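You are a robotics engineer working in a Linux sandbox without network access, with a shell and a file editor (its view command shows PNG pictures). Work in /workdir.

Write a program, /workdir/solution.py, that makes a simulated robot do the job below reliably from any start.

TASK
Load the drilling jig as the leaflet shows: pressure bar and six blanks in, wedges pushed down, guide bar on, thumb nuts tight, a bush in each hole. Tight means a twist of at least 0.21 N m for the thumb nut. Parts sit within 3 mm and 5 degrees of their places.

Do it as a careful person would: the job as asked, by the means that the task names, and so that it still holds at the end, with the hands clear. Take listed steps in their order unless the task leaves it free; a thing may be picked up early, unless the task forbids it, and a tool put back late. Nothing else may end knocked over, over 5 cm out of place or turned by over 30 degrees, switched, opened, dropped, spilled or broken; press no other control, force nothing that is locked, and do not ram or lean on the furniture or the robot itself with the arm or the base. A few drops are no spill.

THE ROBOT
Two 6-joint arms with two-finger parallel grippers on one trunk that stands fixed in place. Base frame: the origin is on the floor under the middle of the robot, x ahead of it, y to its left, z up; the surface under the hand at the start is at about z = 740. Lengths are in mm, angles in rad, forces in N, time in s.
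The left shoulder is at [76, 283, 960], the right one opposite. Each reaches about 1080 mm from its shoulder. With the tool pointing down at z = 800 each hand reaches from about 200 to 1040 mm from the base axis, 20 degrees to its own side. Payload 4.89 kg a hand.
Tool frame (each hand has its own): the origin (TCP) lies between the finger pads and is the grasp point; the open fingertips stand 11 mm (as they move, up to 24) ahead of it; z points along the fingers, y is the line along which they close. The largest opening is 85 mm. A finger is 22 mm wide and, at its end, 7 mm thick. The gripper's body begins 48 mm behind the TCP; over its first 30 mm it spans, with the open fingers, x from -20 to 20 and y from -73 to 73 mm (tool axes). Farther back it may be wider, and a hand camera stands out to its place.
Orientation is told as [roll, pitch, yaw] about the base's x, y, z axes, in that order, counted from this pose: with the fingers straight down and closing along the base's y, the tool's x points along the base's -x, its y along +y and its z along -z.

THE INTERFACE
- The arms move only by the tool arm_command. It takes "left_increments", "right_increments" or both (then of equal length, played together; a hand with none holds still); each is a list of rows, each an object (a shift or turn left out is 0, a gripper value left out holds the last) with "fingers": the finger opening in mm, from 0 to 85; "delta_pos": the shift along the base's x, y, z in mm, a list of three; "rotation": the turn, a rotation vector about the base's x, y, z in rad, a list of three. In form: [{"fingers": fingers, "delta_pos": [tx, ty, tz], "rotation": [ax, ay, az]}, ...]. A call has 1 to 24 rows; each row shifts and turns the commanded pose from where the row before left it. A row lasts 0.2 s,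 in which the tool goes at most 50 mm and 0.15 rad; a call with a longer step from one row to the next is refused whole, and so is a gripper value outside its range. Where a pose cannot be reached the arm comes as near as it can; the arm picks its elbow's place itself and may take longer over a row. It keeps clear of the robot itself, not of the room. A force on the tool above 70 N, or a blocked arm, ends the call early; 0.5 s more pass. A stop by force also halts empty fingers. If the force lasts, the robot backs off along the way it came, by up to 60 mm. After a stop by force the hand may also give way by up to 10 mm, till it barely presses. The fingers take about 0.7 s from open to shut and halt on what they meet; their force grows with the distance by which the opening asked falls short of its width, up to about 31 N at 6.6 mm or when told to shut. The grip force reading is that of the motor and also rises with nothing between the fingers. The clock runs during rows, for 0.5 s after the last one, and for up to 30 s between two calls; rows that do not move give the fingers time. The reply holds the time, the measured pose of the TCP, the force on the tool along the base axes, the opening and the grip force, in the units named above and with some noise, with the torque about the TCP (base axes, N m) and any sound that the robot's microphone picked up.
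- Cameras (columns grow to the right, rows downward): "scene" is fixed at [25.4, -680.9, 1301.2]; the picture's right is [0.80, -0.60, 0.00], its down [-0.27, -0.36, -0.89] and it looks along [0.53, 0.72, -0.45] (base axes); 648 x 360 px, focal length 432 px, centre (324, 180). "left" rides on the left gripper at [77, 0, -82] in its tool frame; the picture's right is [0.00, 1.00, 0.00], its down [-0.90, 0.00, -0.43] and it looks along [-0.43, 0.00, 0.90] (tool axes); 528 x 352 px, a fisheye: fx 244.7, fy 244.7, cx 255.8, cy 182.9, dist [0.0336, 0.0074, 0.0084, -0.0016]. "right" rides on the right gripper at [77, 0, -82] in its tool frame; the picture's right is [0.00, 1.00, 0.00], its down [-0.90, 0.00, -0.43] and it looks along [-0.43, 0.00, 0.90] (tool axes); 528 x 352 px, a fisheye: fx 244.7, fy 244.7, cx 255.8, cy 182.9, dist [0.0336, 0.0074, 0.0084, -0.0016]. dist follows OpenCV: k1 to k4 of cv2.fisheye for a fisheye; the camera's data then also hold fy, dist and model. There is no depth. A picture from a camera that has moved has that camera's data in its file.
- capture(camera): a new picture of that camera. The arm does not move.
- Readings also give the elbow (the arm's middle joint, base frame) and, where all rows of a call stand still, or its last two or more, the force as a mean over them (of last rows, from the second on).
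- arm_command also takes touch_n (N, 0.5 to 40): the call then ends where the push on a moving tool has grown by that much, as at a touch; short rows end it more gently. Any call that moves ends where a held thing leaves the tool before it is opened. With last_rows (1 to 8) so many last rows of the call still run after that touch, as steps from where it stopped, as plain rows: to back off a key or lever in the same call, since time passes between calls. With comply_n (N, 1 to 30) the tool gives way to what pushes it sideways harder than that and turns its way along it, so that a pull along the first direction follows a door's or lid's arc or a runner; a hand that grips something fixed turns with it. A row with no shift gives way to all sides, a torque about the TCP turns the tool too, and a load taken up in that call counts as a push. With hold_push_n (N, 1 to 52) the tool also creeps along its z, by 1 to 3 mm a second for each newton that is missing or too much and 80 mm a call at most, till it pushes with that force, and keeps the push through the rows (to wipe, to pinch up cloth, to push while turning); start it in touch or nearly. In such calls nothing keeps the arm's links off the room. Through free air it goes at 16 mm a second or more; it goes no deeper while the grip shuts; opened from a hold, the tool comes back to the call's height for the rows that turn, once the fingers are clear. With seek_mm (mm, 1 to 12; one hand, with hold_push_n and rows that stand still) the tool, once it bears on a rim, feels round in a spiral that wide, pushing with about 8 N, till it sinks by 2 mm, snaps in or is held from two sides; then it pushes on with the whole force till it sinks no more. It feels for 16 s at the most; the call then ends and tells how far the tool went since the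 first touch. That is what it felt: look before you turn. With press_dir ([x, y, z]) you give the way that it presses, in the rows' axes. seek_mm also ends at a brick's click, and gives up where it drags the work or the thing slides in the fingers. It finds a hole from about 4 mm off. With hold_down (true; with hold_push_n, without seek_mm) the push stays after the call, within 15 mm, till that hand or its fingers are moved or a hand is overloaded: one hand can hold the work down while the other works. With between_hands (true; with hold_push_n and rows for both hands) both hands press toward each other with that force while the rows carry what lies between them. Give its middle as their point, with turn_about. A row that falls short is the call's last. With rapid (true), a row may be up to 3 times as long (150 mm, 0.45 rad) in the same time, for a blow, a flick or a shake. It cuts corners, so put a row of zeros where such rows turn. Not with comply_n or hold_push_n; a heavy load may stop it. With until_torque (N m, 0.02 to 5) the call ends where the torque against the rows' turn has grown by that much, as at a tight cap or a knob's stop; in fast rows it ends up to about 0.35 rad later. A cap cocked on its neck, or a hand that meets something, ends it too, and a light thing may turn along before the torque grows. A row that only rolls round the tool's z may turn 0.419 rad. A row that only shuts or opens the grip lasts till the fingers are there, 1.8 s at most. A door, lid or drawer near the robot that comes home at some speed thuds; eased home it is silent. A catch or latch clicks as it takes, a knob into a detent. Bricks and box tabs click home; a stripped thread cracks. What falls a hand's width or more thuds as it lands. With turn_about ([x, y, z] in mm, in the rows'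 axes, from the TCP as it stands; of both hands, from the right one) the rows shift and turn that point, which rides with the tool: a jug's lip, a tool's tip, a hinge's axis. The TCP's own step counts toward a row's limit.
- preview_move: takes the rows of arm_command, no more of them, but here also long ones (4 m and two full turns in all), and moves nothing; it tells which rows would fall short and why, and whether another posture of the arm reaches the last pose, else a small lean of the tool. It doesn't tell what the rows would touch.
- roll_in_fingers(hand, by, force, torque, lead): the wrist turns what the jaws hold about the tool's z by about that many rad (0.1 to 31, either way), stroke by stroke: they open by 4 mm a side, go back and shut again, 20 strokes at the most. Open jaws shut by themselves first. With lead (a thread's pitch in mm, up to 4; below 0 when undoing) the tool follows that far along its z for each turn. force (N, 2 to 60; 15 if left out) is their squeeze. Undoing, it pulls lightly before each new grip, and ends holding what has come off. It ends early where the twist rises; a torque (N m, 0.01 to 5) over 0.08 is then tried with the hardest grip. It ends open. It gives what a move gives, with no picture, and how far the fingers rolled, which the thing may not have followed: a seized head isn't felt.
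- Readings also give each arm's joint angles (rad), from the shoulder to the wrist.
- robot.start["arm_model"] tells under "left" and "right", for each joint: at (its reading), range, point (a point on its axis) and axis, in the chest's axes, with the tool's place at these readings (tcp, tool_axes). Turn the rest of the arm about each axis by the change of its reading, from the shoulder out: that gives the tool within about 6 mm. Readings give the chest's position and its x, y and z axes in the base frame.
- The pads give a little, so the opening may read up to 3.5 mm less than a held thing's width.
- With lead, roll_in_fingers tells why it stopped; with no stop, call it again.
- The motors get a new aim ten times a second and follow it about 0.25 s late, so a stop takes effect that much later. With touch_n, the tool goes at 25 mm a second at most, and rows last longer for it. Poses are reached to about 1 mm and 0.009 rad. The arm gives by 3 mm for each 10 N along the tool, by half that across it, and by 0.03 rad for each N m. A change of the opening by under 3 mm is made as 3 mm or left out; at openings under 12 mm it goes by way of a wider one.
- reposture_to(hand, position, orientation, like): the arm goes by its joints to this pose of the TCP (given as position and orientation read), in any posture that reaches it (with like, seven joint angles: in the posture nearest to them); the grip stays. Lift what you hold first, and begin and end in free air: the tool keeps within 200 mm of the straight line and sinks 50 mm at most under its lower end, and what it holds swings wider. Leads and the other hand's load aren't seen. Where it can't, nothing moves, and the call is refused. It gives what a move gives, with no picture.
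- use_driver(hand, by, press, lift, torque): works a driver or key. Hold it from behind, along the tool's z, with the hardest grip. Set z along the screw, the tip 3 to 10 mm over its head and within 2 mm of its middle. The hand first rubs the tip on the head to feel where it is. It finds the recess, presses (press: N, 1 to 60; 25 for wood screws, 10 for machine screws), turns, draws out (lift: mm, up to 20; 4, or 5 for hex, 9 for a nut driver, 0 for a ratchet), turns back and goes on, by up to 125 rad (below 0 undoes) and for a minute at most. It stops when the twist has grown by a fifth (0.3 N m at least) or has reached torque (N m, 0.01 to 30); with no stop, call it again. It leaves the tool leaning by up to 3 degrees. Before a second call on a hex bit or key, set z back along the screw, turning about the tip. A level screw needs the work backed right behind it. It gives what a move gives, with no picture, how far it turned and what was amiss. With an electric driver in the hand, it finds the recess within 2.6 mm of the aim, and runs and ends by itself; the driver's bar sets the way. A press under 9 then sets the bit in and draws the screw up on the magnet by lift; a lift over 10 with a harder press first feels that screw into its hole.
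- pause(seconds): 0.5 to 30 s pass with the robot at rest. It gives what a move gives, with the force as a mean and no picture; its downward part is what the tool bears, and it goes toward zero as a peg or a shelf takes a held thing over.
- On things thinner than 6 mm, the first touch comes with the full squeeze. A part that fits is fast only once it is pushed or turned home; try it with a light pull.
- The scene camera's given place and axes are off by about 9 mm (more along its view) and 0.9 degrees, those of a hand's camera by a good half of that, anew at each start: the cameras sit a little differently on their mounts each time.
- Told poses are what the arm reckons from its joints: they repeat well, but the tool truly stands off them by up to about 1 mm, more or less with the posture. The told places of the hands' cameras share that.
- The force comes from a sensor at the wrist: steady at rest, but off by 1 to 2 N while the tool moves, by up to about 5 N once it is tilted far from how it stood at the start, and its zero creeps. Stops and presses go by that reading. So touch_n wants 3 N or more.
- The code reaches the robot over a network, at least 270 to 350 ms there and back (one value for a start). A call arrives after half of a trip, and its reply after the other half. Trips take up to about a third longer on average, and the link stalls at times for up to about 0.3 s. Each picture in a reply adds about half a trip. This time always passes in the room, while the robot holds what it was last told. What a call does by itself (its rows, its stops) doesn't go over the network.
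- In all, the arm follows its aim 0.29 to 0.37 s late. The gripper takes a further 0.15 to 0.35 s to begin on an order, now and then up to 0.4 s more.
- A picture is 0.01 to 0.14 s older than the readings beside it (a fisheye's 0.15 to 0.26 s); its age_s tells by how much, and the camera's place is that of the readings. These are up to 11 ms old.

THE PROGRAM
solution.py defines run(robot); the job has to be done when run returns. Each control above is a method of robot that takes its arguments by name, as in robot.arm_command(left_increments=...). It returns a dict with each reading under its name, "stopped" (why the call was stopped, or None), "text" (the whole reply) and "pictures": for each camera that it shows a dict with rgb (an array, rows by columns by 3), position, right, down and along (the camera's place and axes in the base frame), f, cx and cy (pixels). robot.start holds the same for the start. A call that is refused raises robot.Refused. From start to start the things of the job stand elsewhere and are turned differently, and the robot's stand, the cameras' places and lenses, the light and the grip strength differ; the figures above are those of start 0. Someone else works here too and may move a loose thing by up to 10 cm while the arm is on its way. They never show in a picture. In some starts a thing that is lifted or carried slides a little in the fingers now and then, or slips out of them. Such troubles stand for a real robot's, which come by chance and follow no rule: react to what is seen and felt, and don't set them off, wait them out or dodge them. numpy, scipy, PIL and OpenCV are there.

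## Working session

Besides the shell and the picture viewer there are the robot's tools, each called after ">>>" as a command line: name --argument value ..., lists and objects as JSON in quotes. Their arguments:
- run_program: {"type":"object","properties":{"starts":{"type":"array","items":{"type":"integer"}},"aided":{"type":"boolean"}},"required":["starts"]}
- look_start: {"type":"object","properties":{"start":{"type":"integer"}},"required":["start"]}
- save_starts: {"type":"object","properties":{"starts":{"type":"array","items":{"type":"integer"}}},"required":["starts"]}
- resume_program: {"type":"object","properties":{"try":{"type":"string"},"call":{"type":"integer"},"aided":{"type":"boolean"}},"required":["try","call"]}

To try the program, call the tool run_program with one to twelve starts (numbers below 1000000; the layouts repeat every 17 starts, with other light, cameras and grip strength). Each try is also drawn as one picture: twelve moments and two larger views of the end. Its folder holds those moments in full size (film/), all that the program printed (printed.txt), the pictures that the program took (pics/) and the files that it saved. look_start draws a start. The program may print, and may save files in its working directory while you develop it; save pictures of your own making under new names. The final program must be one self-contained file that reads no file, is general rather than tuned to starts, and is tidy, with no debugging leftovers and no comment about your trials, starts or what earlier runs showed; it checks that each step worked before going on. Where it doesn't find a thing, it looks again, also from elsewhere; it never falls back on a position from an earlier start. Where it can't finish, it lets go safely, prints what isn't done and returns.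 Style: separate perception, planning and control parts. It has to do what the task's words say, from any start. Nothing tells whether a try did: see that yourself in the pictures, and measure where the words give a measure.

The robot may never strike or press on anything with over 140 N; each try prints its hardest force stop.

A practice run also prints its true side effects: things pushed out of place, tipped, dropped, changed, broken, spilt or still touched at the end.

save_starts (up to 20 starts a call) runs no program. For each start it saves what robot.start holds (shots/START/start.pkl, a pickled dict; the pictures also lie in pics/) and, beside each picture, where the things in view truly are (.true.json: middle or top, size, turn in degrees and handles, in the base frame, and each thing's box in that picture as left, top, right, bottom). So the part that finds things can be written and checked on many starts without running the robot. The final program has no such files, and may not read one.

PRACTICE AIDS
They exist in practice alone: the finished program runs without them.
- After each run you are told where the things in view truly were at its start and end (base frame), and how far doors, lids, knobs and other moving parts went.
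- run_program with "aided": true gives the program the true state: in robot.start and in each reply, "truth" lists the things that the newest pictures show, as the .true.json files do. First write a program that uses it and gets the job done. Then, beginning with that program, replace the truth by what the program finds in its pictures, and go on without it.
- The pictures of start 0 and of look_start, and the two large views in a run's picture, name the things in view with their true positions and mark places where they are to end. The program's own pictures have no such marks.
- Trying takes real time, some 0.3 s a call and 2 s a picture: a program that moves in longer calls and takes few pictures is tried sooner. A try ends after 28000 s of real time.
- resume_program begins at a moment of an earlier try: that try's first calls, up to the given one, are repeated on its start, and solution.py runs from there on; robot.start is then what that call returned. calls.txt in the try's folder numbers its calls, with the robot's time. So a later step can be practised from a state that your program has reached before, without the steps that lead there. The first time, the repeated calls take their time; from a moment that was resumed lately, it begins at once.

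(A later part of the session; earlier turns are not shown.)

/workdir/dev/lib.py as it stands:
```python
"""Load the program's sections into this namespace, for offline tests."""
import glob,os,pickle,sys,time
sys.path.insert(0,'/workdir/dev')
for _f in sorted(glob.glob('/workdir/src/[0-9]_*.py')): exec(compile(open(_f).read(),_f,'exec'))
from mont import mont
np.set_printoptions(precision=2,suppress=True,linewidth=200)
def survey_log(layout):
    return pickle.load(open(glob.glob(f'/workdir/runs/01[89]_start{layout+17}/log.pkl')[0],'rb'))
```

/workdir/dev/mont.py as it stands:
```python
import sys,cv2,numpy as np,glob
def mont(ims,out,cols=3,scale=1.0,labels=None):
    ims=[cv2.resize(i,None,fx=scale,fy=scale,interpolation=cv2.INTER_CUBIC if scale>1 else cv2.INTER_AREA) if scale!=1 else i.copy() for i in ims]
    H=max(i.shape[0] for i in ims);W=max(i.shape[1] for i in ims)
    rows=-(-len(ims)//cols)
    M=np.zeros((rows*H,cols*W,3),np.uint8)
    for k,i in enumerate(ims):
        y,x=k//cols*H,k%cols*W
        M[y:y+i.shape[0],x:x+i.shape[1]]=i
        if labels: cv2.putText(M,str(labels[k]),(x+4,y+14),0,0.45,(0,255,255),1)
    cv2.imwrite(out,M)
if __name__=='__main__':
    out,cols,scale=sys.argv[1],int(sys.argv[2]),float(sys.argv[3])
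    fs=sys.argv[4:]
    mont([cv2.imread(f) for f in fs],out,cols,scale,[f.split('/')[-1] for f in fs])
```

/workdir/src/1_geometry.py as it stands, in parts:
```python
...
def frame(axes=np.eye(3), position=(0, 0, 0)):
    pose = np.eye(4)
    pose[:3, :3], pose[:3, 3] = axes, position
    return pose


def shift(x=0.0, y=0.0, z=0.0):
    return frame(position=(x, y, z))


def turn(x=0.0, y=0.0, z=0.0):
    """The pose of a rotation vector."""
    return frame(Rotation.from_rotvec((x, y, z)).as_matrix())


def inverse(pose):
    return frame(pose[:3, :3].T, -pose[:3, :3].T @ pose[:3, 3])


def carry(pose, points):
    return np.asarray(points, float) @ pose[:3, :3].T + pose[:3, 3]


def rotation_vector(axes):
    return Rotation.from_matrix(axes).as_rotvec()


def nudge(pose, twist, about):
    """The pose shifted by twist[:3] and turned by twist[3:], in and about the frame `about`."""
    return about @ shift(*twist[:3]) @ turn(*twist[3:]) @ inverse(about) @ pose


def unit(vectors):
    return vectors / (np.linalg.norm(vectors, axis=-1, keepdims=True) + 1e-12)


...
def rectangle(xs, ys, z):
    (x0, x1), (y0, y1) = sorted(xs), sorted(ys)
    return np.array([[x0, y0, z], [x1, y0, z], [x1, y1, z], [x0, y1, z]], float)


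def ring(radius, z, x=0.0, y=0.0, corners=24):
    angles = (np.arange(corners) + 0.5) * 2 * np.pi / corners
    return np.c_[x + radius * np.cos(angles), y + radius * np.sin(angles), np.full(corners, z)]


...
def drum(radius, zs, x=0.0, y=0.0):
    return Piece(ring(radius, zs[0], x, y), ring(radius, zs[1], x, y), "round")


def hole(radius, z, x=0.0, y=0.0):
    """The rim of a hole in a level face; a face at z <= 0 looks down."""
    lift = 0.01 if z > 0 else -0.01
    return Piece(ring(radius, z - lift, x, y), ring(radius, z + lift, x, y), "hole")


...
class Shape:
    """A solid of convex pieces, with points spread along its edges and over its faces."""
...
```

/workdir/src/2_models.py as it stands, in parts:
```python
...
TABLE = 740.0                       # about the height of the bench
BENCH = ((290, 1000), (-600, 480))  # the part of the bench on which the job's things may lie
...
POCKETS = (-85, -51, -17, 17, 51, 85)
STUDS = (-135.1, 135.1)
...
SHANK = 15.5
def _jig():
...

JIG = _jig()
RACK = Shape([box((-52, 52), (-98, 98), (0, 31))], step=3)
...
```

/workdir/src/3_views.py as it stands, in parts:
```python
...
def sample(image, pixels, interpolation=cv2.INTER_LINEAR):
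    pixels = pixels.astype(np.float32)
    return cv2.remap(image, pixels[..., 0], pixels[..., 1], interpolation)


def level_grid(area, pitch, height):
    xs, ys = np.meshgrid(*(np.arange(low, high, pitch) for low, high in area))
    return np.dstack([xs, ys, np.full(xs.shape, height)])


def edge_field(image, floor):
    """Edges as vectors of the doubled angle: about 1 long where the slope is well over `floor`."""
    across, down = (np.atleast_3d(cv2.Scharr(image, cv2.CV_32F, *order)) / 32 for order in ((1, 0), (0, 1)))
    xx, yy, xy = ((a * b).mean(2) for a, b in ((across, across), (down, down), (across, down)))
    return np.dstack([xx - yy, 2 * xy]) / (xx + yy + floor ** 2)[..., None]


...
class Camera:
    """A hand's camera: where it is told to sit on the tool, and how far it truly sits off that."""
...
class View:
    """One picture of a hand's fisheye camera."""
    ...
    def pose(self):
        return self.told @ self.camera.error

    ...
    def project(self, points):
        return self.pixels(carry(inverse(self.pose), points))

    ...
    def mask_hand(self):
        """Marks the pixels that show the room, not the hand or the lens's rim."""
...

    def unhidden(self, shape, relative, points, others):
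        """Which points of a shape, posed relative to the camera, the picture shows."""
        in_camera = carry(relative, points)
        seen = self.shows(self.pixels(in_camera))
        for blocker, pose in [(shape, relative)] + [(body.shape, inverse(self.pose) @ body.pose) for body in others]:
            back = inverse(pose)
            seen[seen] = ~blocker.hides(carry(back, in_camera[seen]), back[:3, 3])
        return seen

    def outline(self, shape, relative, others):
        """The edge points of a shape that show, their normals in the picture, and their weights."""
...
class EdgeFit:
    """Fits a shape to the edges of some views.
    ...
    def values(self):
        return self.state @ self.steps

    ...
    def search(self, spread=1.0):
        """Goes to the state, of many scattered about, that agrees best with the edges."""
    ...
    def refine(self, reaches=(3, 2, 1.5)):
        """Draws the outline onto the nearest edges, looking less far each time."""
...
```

View /workdir/v/a.png

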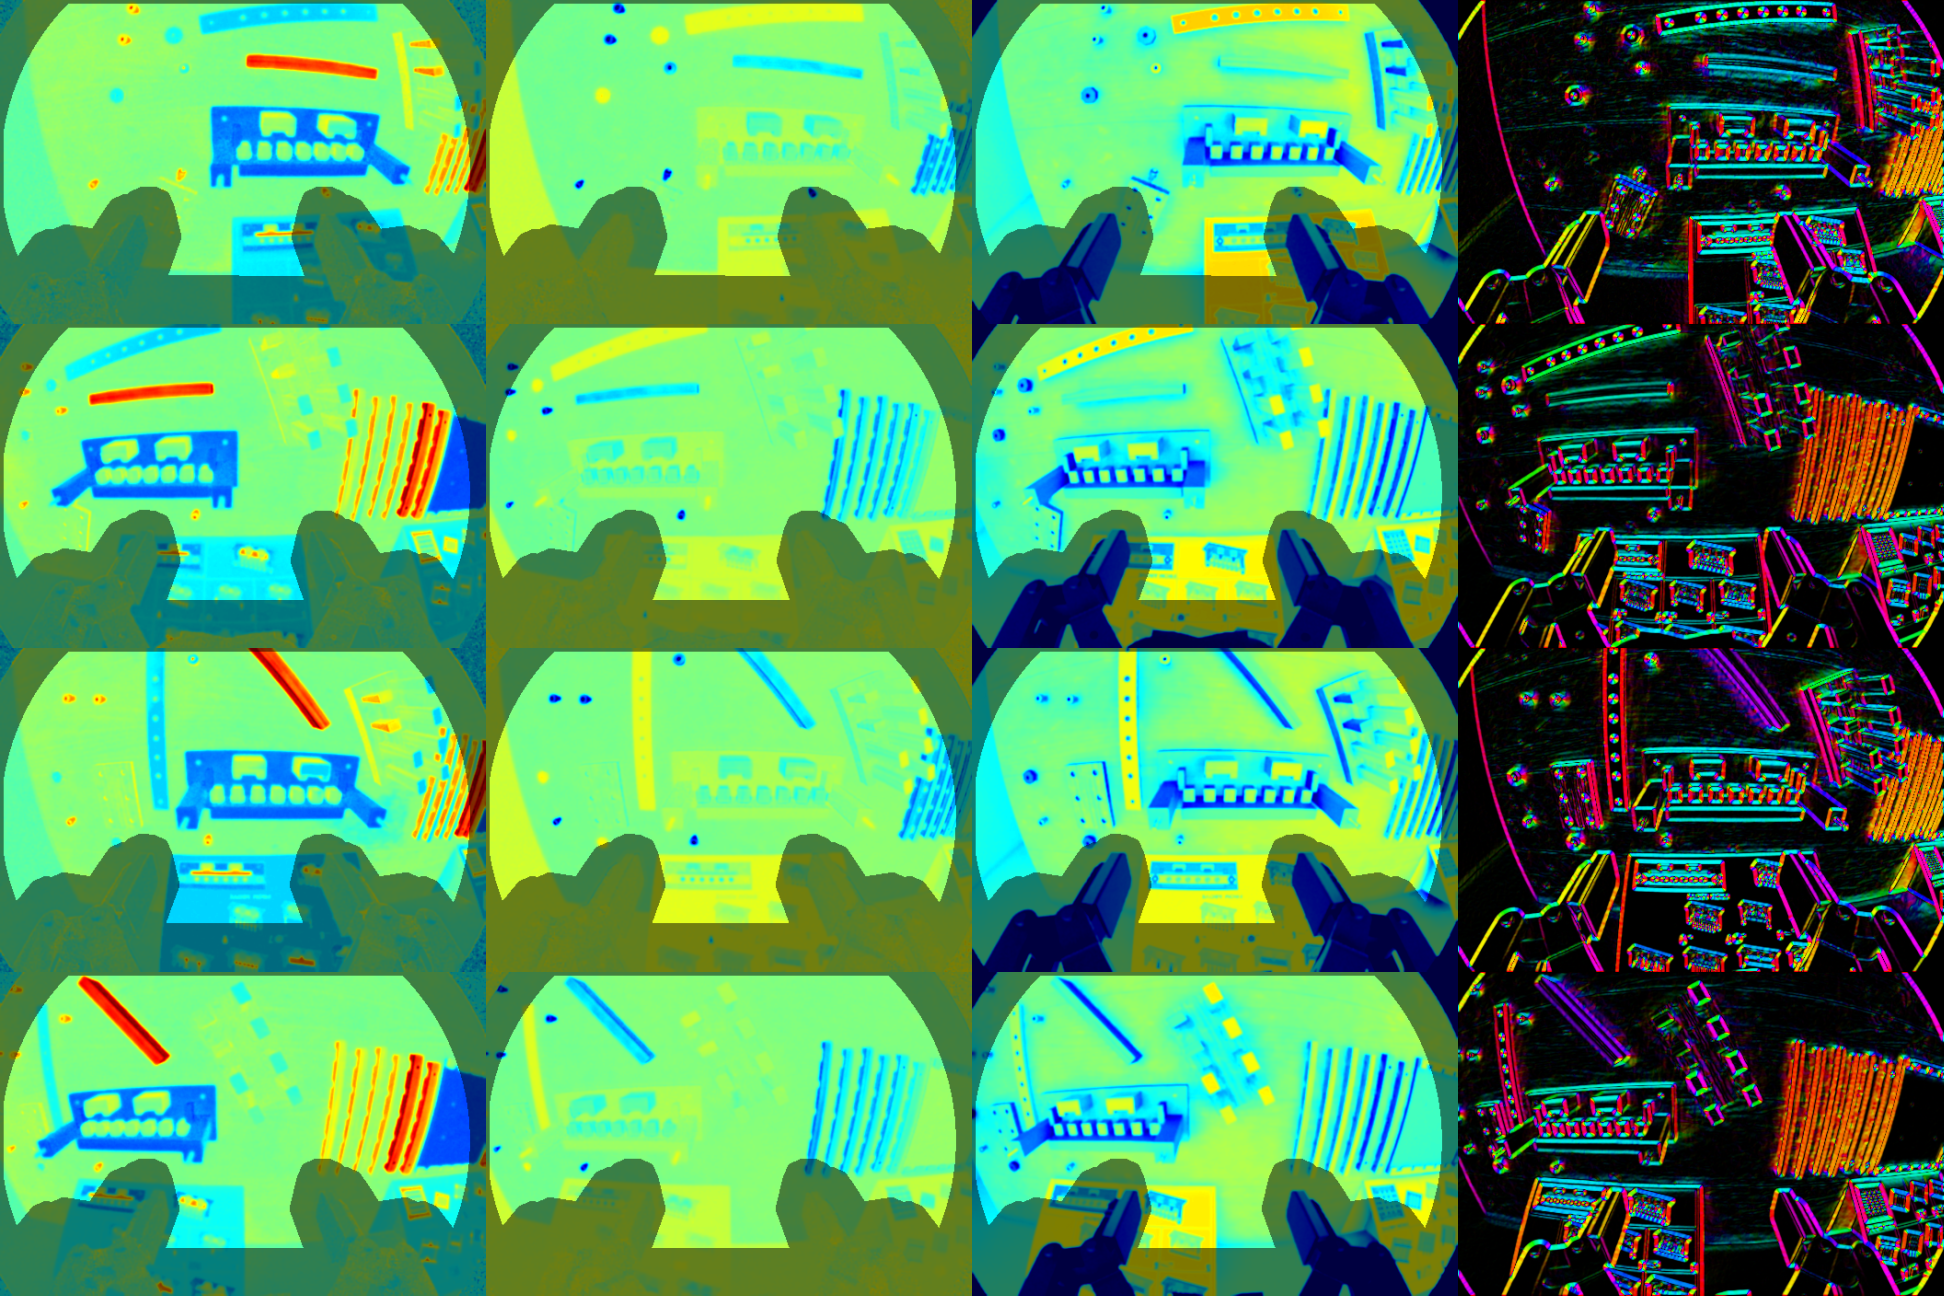

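```bash
cd /workdir; python3 - <<'E'
s=open('src/2_models.py').read()
s=s[:s.index('JIG = _jig()')]+'''# A colour is a range of redness, blueness and brightness, each against the bench (View.tints).
GREEN = ((-1, -0.24), (-0.1, 0.25), (-3, 0.3))
ORANGE = ((0.2, 2), (-1, -0.05), (-3, 1))
SILVER = ((-0.3, -0.07), (0.06, 0.5), (-0.3, 2))
STEEL = ((-0.3, -0.06), (0.06, 0.5), (-3, 0.1))
BRASS = ((-0.2, 0.6), (-3, -0.25), (-2, 1))
PALE = ((-0.25, 0.1), (-0.25, 0.15), (0.12, 2))
BROWN = ((0.05, 0.6), (-0.3, 0.15), (-3, -0.2))
TIMBER = ((-0.06, 0.15), (-0.15, 0.1), (-3, -0.08))

UPRIGHT, UPSIDE_DOWN = np.eye(4), turn(x=np.pi)
ON_X_FACE, ON_Y_FACE = turn(y=np.pi / 2), turn(x=np.pi / 2)


@dataclass(frozen=True, eq=False)
class Kind:
    """A sort of thing. `rests` are the ways it can lie; turned by `period` it looks the same."""
    name: str
    shape: Shape
    colour: tuple
    rests: tuple = (UPRIGHT,)
    period: float = np.pi

    def resting(self, rest, x=0.0, y=0.0, yaw=0.0, height=TABLE):
        """Its pose with the middle over (x, y), lying on a level surface."""
        middle, lowest = carry(rest, self.shape.middle), carry(rest, self.shape.corners)[:, 2].min()
        return shift(x, y, height) @ turn(z=yaw) @ shift(-middle[0], -middle[1], -lowest) @ rest


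JIG = Kind("jig", _jig(), GREEN, period=2 * np.pi)
RACK = Kind("rack", Shape([box((-52, 52), (-98, 98), (0, 31))], step=3), TIMBER)
BOARD = Kind("bush board", Shape([box((-68, 68), (-42, 42), (0, 18))]
                                 + [hole(6.9, 18, x, y) for x in (-50, 0, 50) for y in (-25, 25)], step=2), TIMBER)
BAR = Kind("pressure bar", Shape([box((-107.5, 107.5), (-9, 9), (0, 50))], step=2), ORANGE, (UPRIGHT, ON_Y_FACE))
BLANK = Kind("blank", Shape([box((-7.5, 7.5), (-11.5, 11.5), (0, 120))]), PALE, (UPRIGHT, ON_X_FACE, ON_Y_FACE))
WEDGE = Kind("wedge", Shape([Piece(rectangle((-12.5, 12.5), (-3.85, 3.85), 0), rectangle((-12.5, 12.5), (-8, 8), 80))]),
             BROWN, (ON_X_FACE, turn(x=np.pi / 2 - 0.052)))
GUIDE = Kind("guide bar", Shape([box((-152, 152), (-15, 15), (0, 16))]
                                + [hole(6.25, z, x) for x in POCKETS for z in (0, 16)]
                                + [hole(4.45, z, x) for x in STUDS for z in (0, 16)], step=2),
             SILVER, (UPRIGHT, ON_Y_FACE))
NUT = Kind("thumb nut", Shape([drum(9.5, (0, 8)), Piece(ring(16.1, 8, corners=8), ring(16.1, 20, corners=8)),
                               hole(4.4, 0), hole(4.4, 20)], step=1),
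           STEEL, (UPRIGHT, UPSIDE_DOWN, ON_Y_FACE), np.pi / 4)
BUSH = Kind("bush", Shape([drum(6, (0, SHANK)), drum(9, (SHANK, 26)), hole(4.25, 0), hole(4.25, 26)], step=1),
            BRASS, (UPRIGHT, UPSIDE_DOWN, turn(x=np.radians(77))), 0.0)


@dataclass(eq=False)
class Body:
    """One thing, and where it was last seen."""
    kind: Kind
    pose: np.ndarray
    score: float = 0.0

    @property
    def shape(self):
        return self.kind.shape

    @property
    def middle(self):
        return carry(self.pose, self.shape.middle)

    def distance(self, points):
        return self.shape.distance(carry(inverse(self.pose), points))
'''
open('src/2_models.py','w').write(s)
s=open('src/3_views.py').read()
s=s.replace('''    def unhidden(''','''    def coloured(self, colour):
        """How surely each pixel has this colour."""
        low, high = np.array(colour, np.float32).T
        inside = np.minimum(self.tints - low, high - self.tints) / np.float32((0.08, 0.08, 0.15))
        return np.clip(inside.min(2) + 0.5, 0, 1)

    def unhidden(''')
open('src/3_views.py','w').write(s)
E
cat > src/4_finding.py <<'E'


# ======================================================================================
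# Perception: finding the things
# ======================================================================================

PITCH = 2.0


def chart(views, area, height, colour):
    """The views laid on a level plane. Only what lies in that plane keeps its edges and colour."""
    grid = level_grid(area, PITCH, height)
    layers, weights = np.zeros(grid.shape, np.float32), np.full(grid.shape[:2], 0.02, np.float32)
    for view in views:
        pixels, sight = view.project(grid), view.pose[:3, 3] - grid
        steepness = np.maximum(unit(sight)[..., 2], 0).astype(np.float32)
        weight = sample(view.clear, pixels, cv2.INTER_NEAREST) * steepness ** 4
        edges = edge_field(sample(view.image, pixels), 3 * view.grain)
        layers += np.dstack([edges, sample(view.coloured(colour), pixels)]) * weight[..., None]
        weights += weight
    return cv2.GaussianBlur(layers / weights[..., None], (0, 0), 0.7)


def stencil(shape, pose):
    """What a chart holds round a shape that lies at its middle."""
    half, fine = int(shape.radius / PITCH) + 6, 4
    canvas = np.zeros(((2 * half + 1) * fine,) * 2, np.float32)
    for low, high, style in shape.pieces:
        corners = (carry(pose, np.vstack([low, high]))[:, :2] / PITCH + half + 0.5) * fine - 0.5
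        if style != "hole" or abs(pose[2, 2]) > 0.9:
            cv2.fillConvexPoly(canvas, cv2.convexHull(np.rint(corners).astype(np.int32)), float(style != "hole"))
    inside = cv2.resize(canvas, None, fx=1 / fine, fy=1 / fine, interpolation=cv2.INTER_AREA)
    edges = edge_field(inside, 0.3)
    around = cv2.dilate(inside, np.ones((5, 5)), iterations=2) - cv2.dilate(inside, np.ones((3, 3)))
    return np.dstack([edges / np.linalg.norm(edges, axis=2).sum(), inside / inside.sum() - around / around.sum()]) / 2


def yaw_steps(kind, rest):
    period = kind.period if abs(rest[2, 2]) > 0.9 else 2 * np.pi
    reach = np.linalg.norm(carry(kind.resting(rest), kind.shape.corners)[:, :2], axis=1).max()
    return np.arange(0, period + 1e-9, min(5 / reach, 0.4))


def candidates(kind, rest, views, area, count, base, plane):
    """The poses, resting at height `base`, in which the chart at `plane` looks most like the kind."""
    layers, yaws = chart(views, area, plane, kind.colour), yaw_steps(kind, rest)
    best, best_yaw = np.full(layers.shape[:2], -1.0), np.zeros(layers.shape[:2])
    for yaw in yaws:
        pattern = stencil(kind.shape, kind.resting(rest, yaw=yaw))
        padded = cv2.copyMakeBorder(layers, *[len(pattern) // 2] * 4, cv2.BORDER_CONSTANT)
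        likeness = cv2.matchTemplate(padded, pattern, cv2.TM_CCORR)
        best_yaw[likeness > best] = yaw
        best = np.maximum(best, likeness)
    found = []
    for _ in range(count):
        _, score, _, (column, row) = cv2.minMaxLoc(best)
        x, y = area[0][0] + column * PITCH, area[1][0] + row * PITCH
        found.append(Body(kind, kind.resting(rest, x, y, best_yaw[row, column], base), score))
        cv2.circle(best, (column, row), int(max(6, 0.3 * kind.shape.radius / PITCH)), -1, -1)
    return found


def fit_body(body, views, doubt, others=(), axes=np.eye(3)):
    """Fits a body that stands in the room. `doubt` is for its shifts along and turns about `axes`."""
    about = frame(axes, body.middle)
    fit = EdgeFit(body.shape, views, lambda values, view: inverse(view.pose) @ nudge(body.pose, values, about),
                  doubt, others).search().search(0.3).refine()
    return Body(body.kind, nudge(body.pose, fit.values, about), fit.support()[0])


def calibrate(camera, views, jig, height_doubt=2.0):
    """Corrects a camera's place on its hand by its views of the jig; gives the jig as it sees it."""
    error = camera.error

    def relative(values, view):
        return inverse(view.told @ error @ nudge(np.eye(4), values[6:], np.eye(4))) @ nudge(jig.pose, values[:6], jig.pose)

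    fit = EdgeFit(JIG.shape, views, relative, (8, 8, height_doubt, 0.002, 0.002, 0.03, 5, 5, 6, 0.008, 0.008, 0.008))
    fit.search().search(0.5).search(0.25).refine((5, 4, 3, 2, 2, 1.5))
    support = fit.support()[0]
    camera.error, camera.calibrated = error @ nudge(np.eye(4), fit.values[6:], np.eye(4)), True
    for view in views:
        view.mask_hand()
    return Body(JIG, nudge(jig.pose, fit.values[:6], jig.pose), support)
E
cat >> dev/lib.py <<'E'
def tool_of(r,h): return frame(Rotation.from_euler('xyz',r[h+'_orientation']).as_matrix()@np.diag([-1.,1,-1]),r[h+'_position'])
def survey_views(k):
    L=survey_log(k); S=L[0]['state']
    cams={h:Camera(L[0]['reply']['pictures'][h],tool_of(S,h)) for h in('left','right')}
    V={h:[View(e['reply']['pictures'][h],cams[h],85) for e in L[1:] if h in e['reply']['pictures']] for h in cams}
    return L,cams,V
def yaw_of(p): return np.degrees(np.arctan2(p[1,0],p[0,0]))
def overlay(view,bodies,K=2,crop=None,others=None):
    im=cv2.resize(view.rgb[...,::-1],None,fx=K,fy=K,interpolation=cv2.INTER_CUBIC)
    for b in bodies:
        rel=inverse(view.pose)@b.pose
        p,_,_=view.outline(b.shape,rel,[o for o in (bodies if others is None else others) if o is not b])
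        for q in np.rint((view.pixels(carry(rel,p))+.5)*K-.5).astype(int): im[q[1],q[0]]=(255,0,255)
    if crop is not None:
        c=np.rint(view.project(np.array([crop[0]]))[0]).astype(int); r=crop[1]
        im=cv2.copyMakeBorder(im,*[r*K]*4,cv2.BORDER_CONSTANT); c=np.clip(c,0,[527,351]); im=im[c[1]*K:(c[1]+2*r)*K,c[0]*K:(c[0]+2*r)*K]
    return im
E
cat > /tmp/a.py <<'E'
exec(open('/workdir/dev/lib.py').read())
out={}
for k in range(17):
    L,cams,V=survey_views(k); t=time.process_time()
    C=candidates(JIG,UPRIGHT,V['right']+V['left'],BENCH,3,TABLE,TABLE+20); t1=time.process_time()
    print(k,[(c.middle[:2].round(),round(yaw_of(c.pose)),round(c.score,2)) for c in C],round(t1-t,1))
    F=[fit_body(Body(JIG,C[0].pose@shift(*JIG.shape.middle)@turn(z=a)@shift(*-JIG.shape.middle)),V['right'],(8,8,5,0,0,.03)) for a in(0,np.pi)]
    j=max(F,key=lambda b:b.score); print('   ',[round(f.score,2) for f in F],round(time.process_time()-t1,1))
    out[k]={}
    for h in cams:
        J=calibrate(cams[h],V[h],j); print('   ',h,J.pose[:3,3],round(yaw_of(J.pose),2),round(J.score,2),cams[h].error[:3,3],rotation_vector(cams[h].error[:3,:3])*1000,round(time.process_time()-t1,1))
        out[k][h]=(J.pose,cams[h].error)
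pickle.dump(out,open('/tmp/cal.pkl','wb'))
E
python3 /tmp/a.py
```

```text
0 [(array([620.,  14.]), -90, 0.33), (array([620., -58.]), 89, 0.27), (array([620.,  70.]), 91, 0.25)] 7.1
    [np.float64(0.61), np.float64(0.18)] 1.4
    left [635.68  23.53 741.53] -90.01 0.55 [-3.38 -3.41  9.84] [-5.62 -1.83 -8.16] 2.8
    right [636.66  14.85 740.42] -90.03 0.61 [ 0.01 -0.77  0.56] [-6.22  0.61 -1.37] 4.1
1 [(array([722., -32.]), -90, 0.31), (array([548., -50.]), -81, 0.21), (array([832., -42.]), -90, 0.2)] 7.3
    [np.float64(0.61), np.float64(0.22)] 1.3
    left [737.02 -34.04 747.55] -90.1 0.54 [ -0.72   3.88 -11.73] [ 1.32 -2.39  5.9 ] 2.6
    right [734.63 -33.44 749.12] -90.06 0.63 [-0.94  0.44  1.4 ] [6.8  8.95 0.64] 3.7
2 [(array([716., -76.]), -90, 0.24), (array([752., 396.]), 0, 0.22), (array([ 926., -134.]), 89, 0.21)] 6.9
    [np.float64(0.62), np.float64(0.22)] 1.2
    left [741.66 -77.41 742.59] -90.04 0.52 [ 0.19 -2.18 -7.69] [  7.51 -12.43  -4.59] 2.4
    right [732.05 -77.09 743.33] -89.96 0.62 [ 0.01 -0.8   0.8 ] [-5.88  0.27 -0.9 ] 3.6
3 [(array([620.,  24.]), 91, 0.34), (array([620., -50.]), -90, 0.23), (array([ 620., -124.]), 179, 0.2)] 7.0
    [np.float64(0.16), np.float64(0.6)] 1.2
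    left [633.87  24.32 745.96] -89.99 0.51 [-0.16  1.96 -2.44] [-3.31  1.5  -3.88] 2.7
    right [634.67  24.76 746.34] -89.91 0.61 [-0.51  0.7   0.23] [7.55 2.83 1.89] 3.9
4 [(array([624., -28.]), -90, 0.37), (array([624., -94.]), -90, 0.25), (array([836.,   2.]), 95, 0.25)] 7.3
    [np.float64(0.61), np.float64(0.17)] 1.4
    left [635.85 -27.03 736.47] -90.01 0.49 [-0.08 -0.39  6.41] [ 3.68 -3.56  0.58] 2.9
    right [638.02 -27.42 735.66] -90.07 0.63 [ 0.01  1.06 -0.74] [ 4.84  0.25 -4.36] 4.3
5 [(array([882., -74.]), 91, 0.2), (array([682., 396.]), 0, 0.2), (array([662., -28.]), -90, 0.19)] 6.9
    [np.float64(0.26), np.float64(0.14)] 0.9
    left [878.85 -78.97 741.24] 90.05 0.22 [ 2.78 -1.5   5.15] [-10.25  -6.45  -1.84] 1.6
    right [885.37 -79.41 740.3 ] 90.05 0.29 [ 2.94 -1.27 -4.07] [-9.99  0.7   5.01] 2.3
6 [(array([678., -30.]), -93, 0.23), (array([882.,   6.]), -92, 0.21), (array([676., -86.]), 86, 0.18)] 7.3
    [np.float64(0.57), np.float64(0.16)] 1.3
    left [687.01 -27.17 734.7 ] -89.98 0.47 [ 0.11 -0.3  -0.33] [ 1.25  4.42 10.61] 2.8
    right [687.37 -25.62 735.13] -89.89 0.58 [-0.71 -1.59  2.95] [-7.57  7.46 -0.11] 4.0
7 [(array([672., -30.]), 89, 0.26), (array([884., -52.]), -92, 0.2), (array([ 664., -168.]), -11, 0.18)] 7.2
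    [np.float64(0.17), np.float64(0.59)] 1.3
    left [689.97 -32.06 739.04] -90.02 0.54 [ 0.97 -0.49 -3.59] [-1.67  0.66 -3.84] 2.5
    right [686.34 -29.8  739.4 ] -89.93 0.6 [ 0.11 -0.11  0.05] [-2.35 -0.24 -2.07] 3.7
8 [(array([624.,  18.]), 91, 0.37), (array([626., -36.]), 91, 0.27), (array([624.,  74.]), 91, 0.23)] 6.9
    [np.float64(0.18), np.float64(0.6)] 1.3
    left [638.08  18.72 743.83] -90.04 0.56 [-1.32  1.36 -1.32] [-6.39  1.19  3.71] 2.8
    right [638.6   15.85 743.99] -90.09 0.62 [-0.24  0.73 -0.19] [ 3.    2.22 -4.66] 4.0
9 [(array([624., -80.]), -92, 0.27), (array([ 622., -170.]), -92, 0.19), (array([ 834., -136.]), -90, 0.19)] 7.0
    [np.float64(0.6), np.float64(0.15)] 1.4
    left [643.74 -77.68 732.49] -90.01 0.53 [-0.17 -2.07 -2.95] [-5.28 -5.93  1.23] 2.9
    right [637.86 -79.56 732.59] -90.04 0.6 [ 0.49 -0.23 -0.58] [-3.2  -4.6   0.44] 4.2
10 [(array([634.,  18.]), 89, 0.27), (array([510., -34.]), 91, 0.2), (array([634., -82.]), 89, 0.18)] 6.6
    [np.float64(0.14), np.float64(0.55)] 1.3
    left [648.53  20.7  727.11] -89.94 0.51 [-0.85 -3.63  5.95] [ 3.13  6.69 -1.1 ] 2.7
    right [646.75  18.87 726.51] -90.01 0.58 [-0.27 -1.28  1.3 ] [-2.72  1.14  8.55] 4.0
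11 [(array([672.,  20.]), 89, 0.27), (array([896., -34.]), -90, 0.21), (array([ 686., -120.]), 0, 0.2)] 7.2
    [np.float64(0.18), np.float64(0.59)] 1.3
    left [688.9   19.39 741.94] -90.0 0.57 [ 0.43 -3.36  5.06] [-3.15  6.88  7.22] 2.7
    right [685.96  19.64 741.17] -89.97 0.6 [ 0.25 -0.32 -0.36] [-2.72 -2.61  0.8 ] 4.0
12 [(array([672., -28.]), -88, 0.24), (array([ 888., -110.]), 89, 0.21), (array([688., 412.]), 0, 0.18)] 7.1
    [np.float64(0.63), np.float64(0.21)] 1.3
    left [690.25 -27.11 738.81] -89.99 0.55 [-0.09  1.7  -1.88] [-8.78  2.83 -0.64] 2.6
    right [692.17 -26.42 739.15] -90.0 0.63 [-0.41  0.09  0.53] [3.23 3.48 2.96] 4.0
13 [(array([678.,  18.]), 89, 0.27), (array([ 772., -120.]), 0, 0.22), (array([906., -36.]), 89, 0.2)] 6.9
    [np.float64(0.18), np.float64(0.56)] 1.3
    left [691.38  20.31 737.76] -90.02 0.56 [ 0.21 -0.03  3.38] [7.37 1.36 1.21] 2.6
    right [695.08  20.45 737.47] -90.04 0.56 [ 0.14 -0.61  0.16] [-3.37 -1.27  1.74] 3.7
14 [(array([626., -24.]), 89, 0.36), (array([626., -94.]), 89, 0.22), (array([628.,  60.]), -90, 0.21)] 7.0
    [np.float64(0.15), np.float64(0.54)] 1.2
    left [639.32 -24.98 740.17] -89.96 0.53 [ 0.25 -0.18  0.36] [ 8.4   0.51 -1.14] 2.6
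    right [639.13 -27.97 739.64] -89.98 0.59 [ 1.4   1.35 -3.82] [ -2.11 -13.63  -9.78] 3.9
15 [(array([892.,   2.]), 91, 0.21), (array([670.,  18.]), -90, 0.2), (array([478., -22.]), -92, 0.19)] 7.3
    [np.float64(0.29), np.float64(0.16)] 0.7
    left [889.05 -13.35 738.84] 90.64 0.22 [ 2.65  0.93 -0.45] [  0.01 -10.57  -8.49] 1.3
    right [891.48  -6.68 739.23] 90.74 0.29 [ 0.02 -0.98  2.18] [-3.78 -0.19  1.35] 1.9
16 [(array([626.,  72.]), -90, 0.35), (array([628.,   0.]), -90, 0.24), (array([626., 128.]), -90, 0.22)] 7.1
    [np.float64(0.58), np.float64(0.18)] 1.3
    left [639.52  70.11 748.77] -89.97 0.57 [  2.38   4.13 -10.41] [-0.73  4.87  1.45] 2.7
    right [641.85  74.04 749.75] -90.0 0.6 [ 0.83  0.56 -3.04] [-6.64 -9.11 -6.82] 3.8
```

```bash
cd /workdir; cat > /tmp/b.py <<'E'
exec(open('/workdir/dev/lib.py').read())
for k in range(17):
    L=survey_log(k); S=pickle.load(open(f'shots/{k}/start.pkl','rb'))
    import json
    T=json.load(open(glob.glob(f'shots/{k}/pics/*scene.true.json')[0]))
    T=T if isinstance(T,list) else T.get('things',T)
    print(k,[t['foot_top_z'] for t in L[0]['reply']['truth'] if t['name']=='guide bar'],[t['foot_top_z'] for t in T if t['name']=='guide bar'],L[0]['state']['chest position'],L[0]['state']['right_position'],L[0]['state']['left_position'])
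E
python3 /tmp/b.py
```

```text
0 [[740.0, 756.0]] [[740.0, 756.0]] [-0.1, 0.1, 960.1] [548.0, -115.5, 1133.6] [505.6, 242.4, 1134.1]
1 [[740.0, 756.0]] [[740.0, 756.0]] [-0.0, 0.1, 959.9] [688.2, -363.8, 1073.3] [501.6, 250.6, 1064.0]
2 [[740.0, 756.0]] [[740.0, 756.0]] [-0.1, 0.1, 960.0] [585.7, -354.8, 1133.9] [555.1, 81.0, 1083.7]
3 [[740.0, 756.0]] [[740.0, 756.0]] [-0.0, 0.0, 959.9] [561.4, -298.1, 1055.2] [599.9, 253.8, 1128.3]
4 [[740.0, 756.0]] [[740.0, 756.0]] [0.0, 0.2, 960.2] [630.0, -371.9, 1139.2] [647.6, 287.2, 1101.7]
5 [[740.0, 756.0]] [[740.0, 756.0]] [0.1, -0.1, 960.0] [540.8, -146.9, 1136.1] [658.5, 300.4, 1102.4]
6 [[740.0, 756.0]] [[740.0, 756.0]] [-0.1, 0.0, 960.2] [526.4, -191.4, 1080.7] [649.8, 281.1, 1082.6]
7 [[740.0, 756.0]] [[740.0, 756.0]] [-0.0, -0.0, 960.0] [535.9, -163.8, 1161.3] [607.2, 332.3, 1107.8]
8 [[740.0, 756.0]] [[740.0, 756.0]] [0.1, 0.1, 959.8] [627.4, -189.6, 1099.9] [556.3, 371.4, 1105.5]
9 [[740.0, 756.0]] [[740.0, 756.0]] [0.0, -0.0, 960.0] [522.4, -202.5, 1159.4] [522.5, 205.3, 1149.8]
10 [[740.0, 756.0]] [[740.0, 756.0]] [0.0, -0.1, 959.9] [569.5, -239.7, 1084.0] [577.7, 246.7, 1140.1]
11 [[740.0, 756.0]] [[740.0, 756.0]] [-0.1, 0.1, 959.8] [604.6, -167.5, 1059.6] [495.3, 262.0, 1156.5]
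12 [[740.0, 756.0]] [[740.0, 756.0]] [-0.0, -0.1, 960.0] [653.2, -220.3, 1060.8] [515.9, 219.5, 1134.8]
13 [[740.0, 756.0]] [[740.0, 756.0]] [0.1, -0.0, 960.0] [569.2, -168.4, 1078.7] [590.1, 245.1, 1158.1]
14 [[740.0, 756.0]] [[740.0, 756.0]] [-0.1, 0.1, 960.0] [495.1, -263.4, 1149.5] [542.7, 141.3, 1121.4]
15 [[740.0, 756.0]] [[740.0, 756.0]] [0.0, 0.1, 959.9] [584.0, -241.4, 1146.0] [658.4, 281.5, 1101.0]
16 [[740.0, 756.0]] [[740.0, 756.0]] [-0.1, -0.0, 959.8] [554.6, -77.2, 1089.8] [536.7, 433.0, 1139.7]
```

```bash
cd /workdir; python3 - <<'E'
s=open('src/4_finding.py').read()
a=s.index('PITCH = 2.0'); b=s.index('def fit_body')
s=s[:a]+'''def chart(views, area, pitch, height, colour):
    """The views laid on a level plane. Only what lies in that plane keeps its edges and colour."""
    grid = level_grid(area, pitch, height)
    layers, weights = np.zeros(grid.shape, np.float32), np.full(grid.shape[:2], 0.02, np.float32)
    for view in views:
        pixels, sight = view.project(grid), view.pose[:3, 3] - grid
        steepness = np.maximum(unit(sight)[..., 2], 0).astype(np.float32)
        weight = sample(view.clear, pixels, cv2.INTER_NEAREST) * steepness ** 4
        edges = edge_field(sample(view.image, pixels), 3 * view.grain)
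        layers += np.dstack([edges, sample(view.coloured(colour), pixels)]) * weight[..., None]
        weights += weight
    return cv2.GaussianBlur(layers / weights[..., None], (0, 0), 0.7)


def stencil(shape, pose, pitch):
    """What a chart holds round a shape that lies at its middle."""
    half, fine = int(shape.radius / pitch) + 6, 4
    canvas = np.zeros(((2 * half + 1) * fine,) * 2, np.float32)
    for low, high, style in shape.pieces:
        corners = (carry(pose, np.vstack([low, high]))[:, :2] / pitch + half + 0.5) * fine - 0.5
        if style != "hole" or abs(pose[2, 2]) > 0.9:
            cv2.fillConvexPoly(canvas, cv2.convexHull(np.rint(corners).astype(np.int32)), float(style != "hole"))
    inside = cv2.resize(canvas, None, fx=1 / fine, fy=1 / fine, interpolation=cv2.INTER_AREA)
    edges = edge_field(inside, 0.3)
    around = cv2.dilate(inside, np.ones((9, 9))) - cv2.dilate(inside, np.ones((3, 3)))
    return np.dstack([edges / np.linalg.norm(edges, axis=2).sum(), inside / inside.sum() - around / around.sum()]) / 2


def candidates(kind, rest, views, area, count, base=TABLE, plane=None):
    """The poses, resting at height `base`, in which the chart at `plane` looks most like the kind."""
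    corners = carry(kind.resting(rest, height=base), kind.shape.corners)
    reach = np.linalg.norm(corners[:, :2], axis=1).max()
    pitch, period = np.clip(reach / 40, 2, 4), kind.period if abs(rest[2, 2]) > 0.9 else 2 * np.pi
    layers = chart(views, area, pitch, plane or corners[:, 2].max(), kind.colour)
    best, best_yaw = np.full(layers.shape[:2], -1.0), np.zeros(layers.shape[:2])
    for yaw in np.arange(0, period + 1e-9, min(2.5 * pitch / reach, 0.4)):
        pattern = stencil(kind.shape, kind.resting(rest, yaw=yaw), pitch)
        padded = cv2.copyMakeBorder(layers, *[len(pattern) // 2] * 4, cv2.BORDER_CONSTANT)
        likeness = cv2.matchTemplate(padded, pattern, cv2.TM_CCORR)
        best_yaw[likeness > best] = yaw
        best = np.maximum(best, likeness)
    found = []
    for _ in range(count):
        _, score, _, (column, row) = cv2.minMaxLoc(best)
        x, y = area[0][0] + column * pitch, area[1][0] + row * pitch
        found.append(Body(kind, kind.resting(rest, x, y, best_yaw[row, column], base), score))
        cv2.circle(best, (column, row), int(max(6, 0.3 * reach / pitch)), -1, -1)
    return found


def find_jig(views):
    """The jig, roughly, from the views of one camera."""
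    found = []
    for body in candidates(JIG, UPRIGHT, views, BENCH, 4, plane=TABLE + FLOOR):
        for half_turn in (0, np.pi):
            pose = nudge(body.pose, (0, 0, 0, 0, 0, half_turn), shift(*body.middle))
            found.append(fit_body(Body(JIG, pose), views, (8, 8, 7, 0, 0, 0.03)))
    return max(found, key=lambda body: body.score)


'''+s[b:]
s=s.replace('''    error = camera.error

    def relative(values, view):
        return inverse(view.told @ error @ nudge(np.eye(4), values[6:], np.eye(4))) @ nudge(jig.pose, values[:6], jig.pose)

    fit = EdgeFit(JIG.shape, views, relative, (8, 8, height_doubt, 0.002, 0.002, 0.03, 5, 5, 6, 0.008, 0.008, 0.008))
''','''    start = shift(z=TABLE - jig.pose[2, 3]) @ jig.pose

    def relative(values, view):
        return inverse(view.told @ twisted(values[6:])) @ start @ twisted(values[:6])

    fit = EdgeFit(JIG.shape, views, relative, (8, 8, height_doubt, 0.002, 0.002, 0.03, 5, 5, 8, 0.008, 0.008, 0.008))
''').replace('error @ nudge(np.eye(4), fit.values[6:], np.eye(4)), True','twisted(fit.values[6:]), True').replace('nudge(jig.pose, fit.values[:6], jig.pose)','start @ twisted(fit.values[:6])')
open('src/4_finding.py','w').write(s)
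s=open('src/1_geometry.py').read()
s=s.replace('''def nudge(pose, twist, about):
    """The pose shifted by twist[:3] and turned by twist[3:], in and about the frame `about`."""
    return about @ shift(*twist[:3]) @ turn(*twist[3:]) @ inverse(about) @ pose
''','''def twisted(twist):
    """The pose of a shift (twist[:3]) and a rotation vector (twist[3:])."""
    return frame(cv2.Rodrigues(np.array(twist[3:], float))[0], twist[:3])


def nudge(pose, twist, about):
    """The pose shifted and turned by a twist, in and about the frame `about`."""
    return about @ twisted(twist) @ inverse(about) @ pose
''').replace('''    return frame(Rotation.from_rotvec((x, y, z)).as_matrix())''','''    return twisted((0, 0, 0, x, y, z))''')
open('src/1_geometry.py','w').write(s)
E
cat > /tmp/a.py <<'E'
exec(open('/workdir/dev/lib.py').read())
out={}
for k in range(int(sys.argv[1]),17,2):
    L,cams,V=survey_views(k); t=time.process_time()
    j=find_jig(V['right']); print(k,j.pose[:3,3],round(j.score,2),round(time.process_time()-t,1),end=' | ')
    out={}
    for h in cams:
        J=calibrate(cams[h],V[h],j,0.5); print(h,J.pose[:3,3],round(yaw_of(J.pose),2),round(J.score,2),cams[h].error[:3,3],end=' ')
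        out[h]=[J.pose,cams[h].error]
    print()
    m=(out['left'][0][:3,3]+out['right'][0][:3,3])/2
    for h in cams:
        v=V[h][0]; out[h][1]=inverse(v.told)@shift(*(m-out[h][0][:3,3]))@v.pose; out[h][0][:3,3]=m
    pickle.dump(out,open(f'dev/cal/{k}.pkl','wb'))
E
mkdir -p dev/cal; export OMP_NUM_THREADS=1 OPENBLAS_NUM_THREADS=1; python3 /tmp/a.py 0 > /tmp/o0 & python3 /tmp/a.py 1 >/tmp/o1; wait; cat /tmp/o0 /tmp/o1
cat >> dev/lib.py <<'E'
def survey_cal(k):
    L,cams,V=survey_views(k); C=pickle.load(open(f'/workdir/dev/cal/{k}.pkl','rb'))
    for h in cams:
        cams[h].error=C[h][1]; cams[h].calibrated=True
        for v in V[h]: v.mask_hand(); v.tints
    T={}
    for e in L:
        for t in e['reply'].get('truth',[]): T[t['name'],tuple(t['centre'])]=t
    return V['right']+V['left'],Body(JIG,C['right'][0]),list(T.values())
E
```

```text
0 [635.27  14.83 740.31] 0.61 3.7 | left [636.96  23.52 740.05] -90.01 0.55 [-3.38 -2.9  11.74] right [636.78  14.85 740.01] -90.03 0.61 [ 0.01 -0.82  0.98] 
2 [730.74 -77.07 743.2 ] 0.62 3.0 | left [741.34 -77.4  740.  ] -90.04 0.52 [ 0.19 -3.56 -5.55] right [732.74 -77.09 740.02] -89.96 0.62 [ 0.01 -1.6   4.09] 
4 [639.84 -27.48 735.8 ] 0.61 3.4 | left [635.87 -27.05 740.01] -90.01 0.49 [-0.08  1.12  3.26] right [637.15 -27.41 739.97] -90.07 0.63 [-0.    2.13 -4.99] 
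6 [686.14 -27.1  734.69] 0.57 3.5 | left [686.03 -27.18 739.98] -89.98 0.47 [ 0.11  1.04 -5.48] right [686.79 -25.6  740.  ] -89.89 0.58 [-0.71 -0.05 -1.66] 
8 [640.18  15.29 744.08] 0.6 3.7 | left [638.63  18.71 740.01] -90.04 0.56 [-1.32  0.24  2.37] right [639.3   15.83 740.01] -90.09 0.62 [-0.24 -0.33  3.7 ] 
10 [644.63  18.49 726.33] 0.55 3.6 | left [646.77  20.66 739.98] -89.94 0.51 [-0.86  0.25 -6.39] right [644.43  18.86 739.95] -90.02 0.58 [ -0.27   2.3  -11.78] 
12 [692.79 -27.45 739.11] 0.63 3.6 | left [689.84 -27.12 739.98] -89.99 0.55 [-0.09  1.83 -3.12] right [692.08 -26.41 740.  ] -90.0 0.63 [-0.42  0.36 -0.26] 
14 [639.23 -24.41 740.11] 0.54 3.7 | left [639.39 -24.98 740.  ] -89.96 0.53 [ 0.25 -0.19  0.54] right [638.65 -27.96 739.98] -89.98 0.59 [ 1.39  1.1  -4.34] 
16 [640.86  76.25 750.14] 0.58 3.6 | left [640.03  70.14 739.99] -89.97 0.57 [ 2.34  0.88 -2.29] right [643.3   74.02 740.03] -90.0 0.6 [ 0.8  -2.25  6.29] 
1 [736.92 -35.83 749.01] 0.61 3.9 | left [737.17 -34.01 739.98] -90.1 0.54 [-0.72  0.82 -4.91] right [736.42 -33.48 740.05] -90.06 0.63 [-0.92 -1.8  10.34] 
3 [636.45  23.91 746.33] 0.6 3.7 | left [634.71  24.33 740.01] -89.99 0.51 [-0.15  0.17  3.27] right [635.85  24.76 740.03] -89.91 0.61 [-0.5  -0.95  6.41] 
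5 [689.25 -30.38 729.44] 0.58 3.2 | left [685.59 -29.69 739.99] -90.02 0.48 [-0.34  1.69 -0.5 ] right [690.8  -29.91 739.97] -89.99 0.6 [-0.16  0.9  -8.48] 
7 [686.05 -29.58 739.36] 0.59 3.4 | left [689.42 -32.06 739.99] -90.02 0.54 [ 0.97 -0.57 -4.69] right [686.24 -29.8  740.  ] -89.93 0.6 [ 0.11  0.05 -0.52] 
9 [636.64 -78.29 732.62] 0.6 4.0 | left [642.09 -77.69 739.97] -90.01 0.53 [ -0.17  -0.41 -10.37] right [636.46 -79.55 739.97] -90.04 0.6 [ 0.49  1.63 -7.84] 
11 [685.06  20.4  741.16] 0.59 3.6 | left [689.77  19.38 740.04] -90.0 0.57 [ 0.44 -3.39  7.15] right [686.14  19.64 740.01] -89.97 0.6 [ 0.26 -0.66  0.77] 
13 [693.89  20.81 737.4 ] 0.56 3.3 | left [691.33  20.3  740.  ] -90.02 0.56 [0.21 0.86 1.35] right [694.64  20.45 739.99] -90.04 0.56 [ 0.14  0.06 -2.29] 
15 [685.75  18.9  739.31] 0.59 3.3 | left [683.73  19.07 739.96] -90.01 0.55 [-0.03  2.55 -8.59] right [687.28  18.94 740.01] -89.94 0.59 [-0.09 -0.78  0.53] 
```

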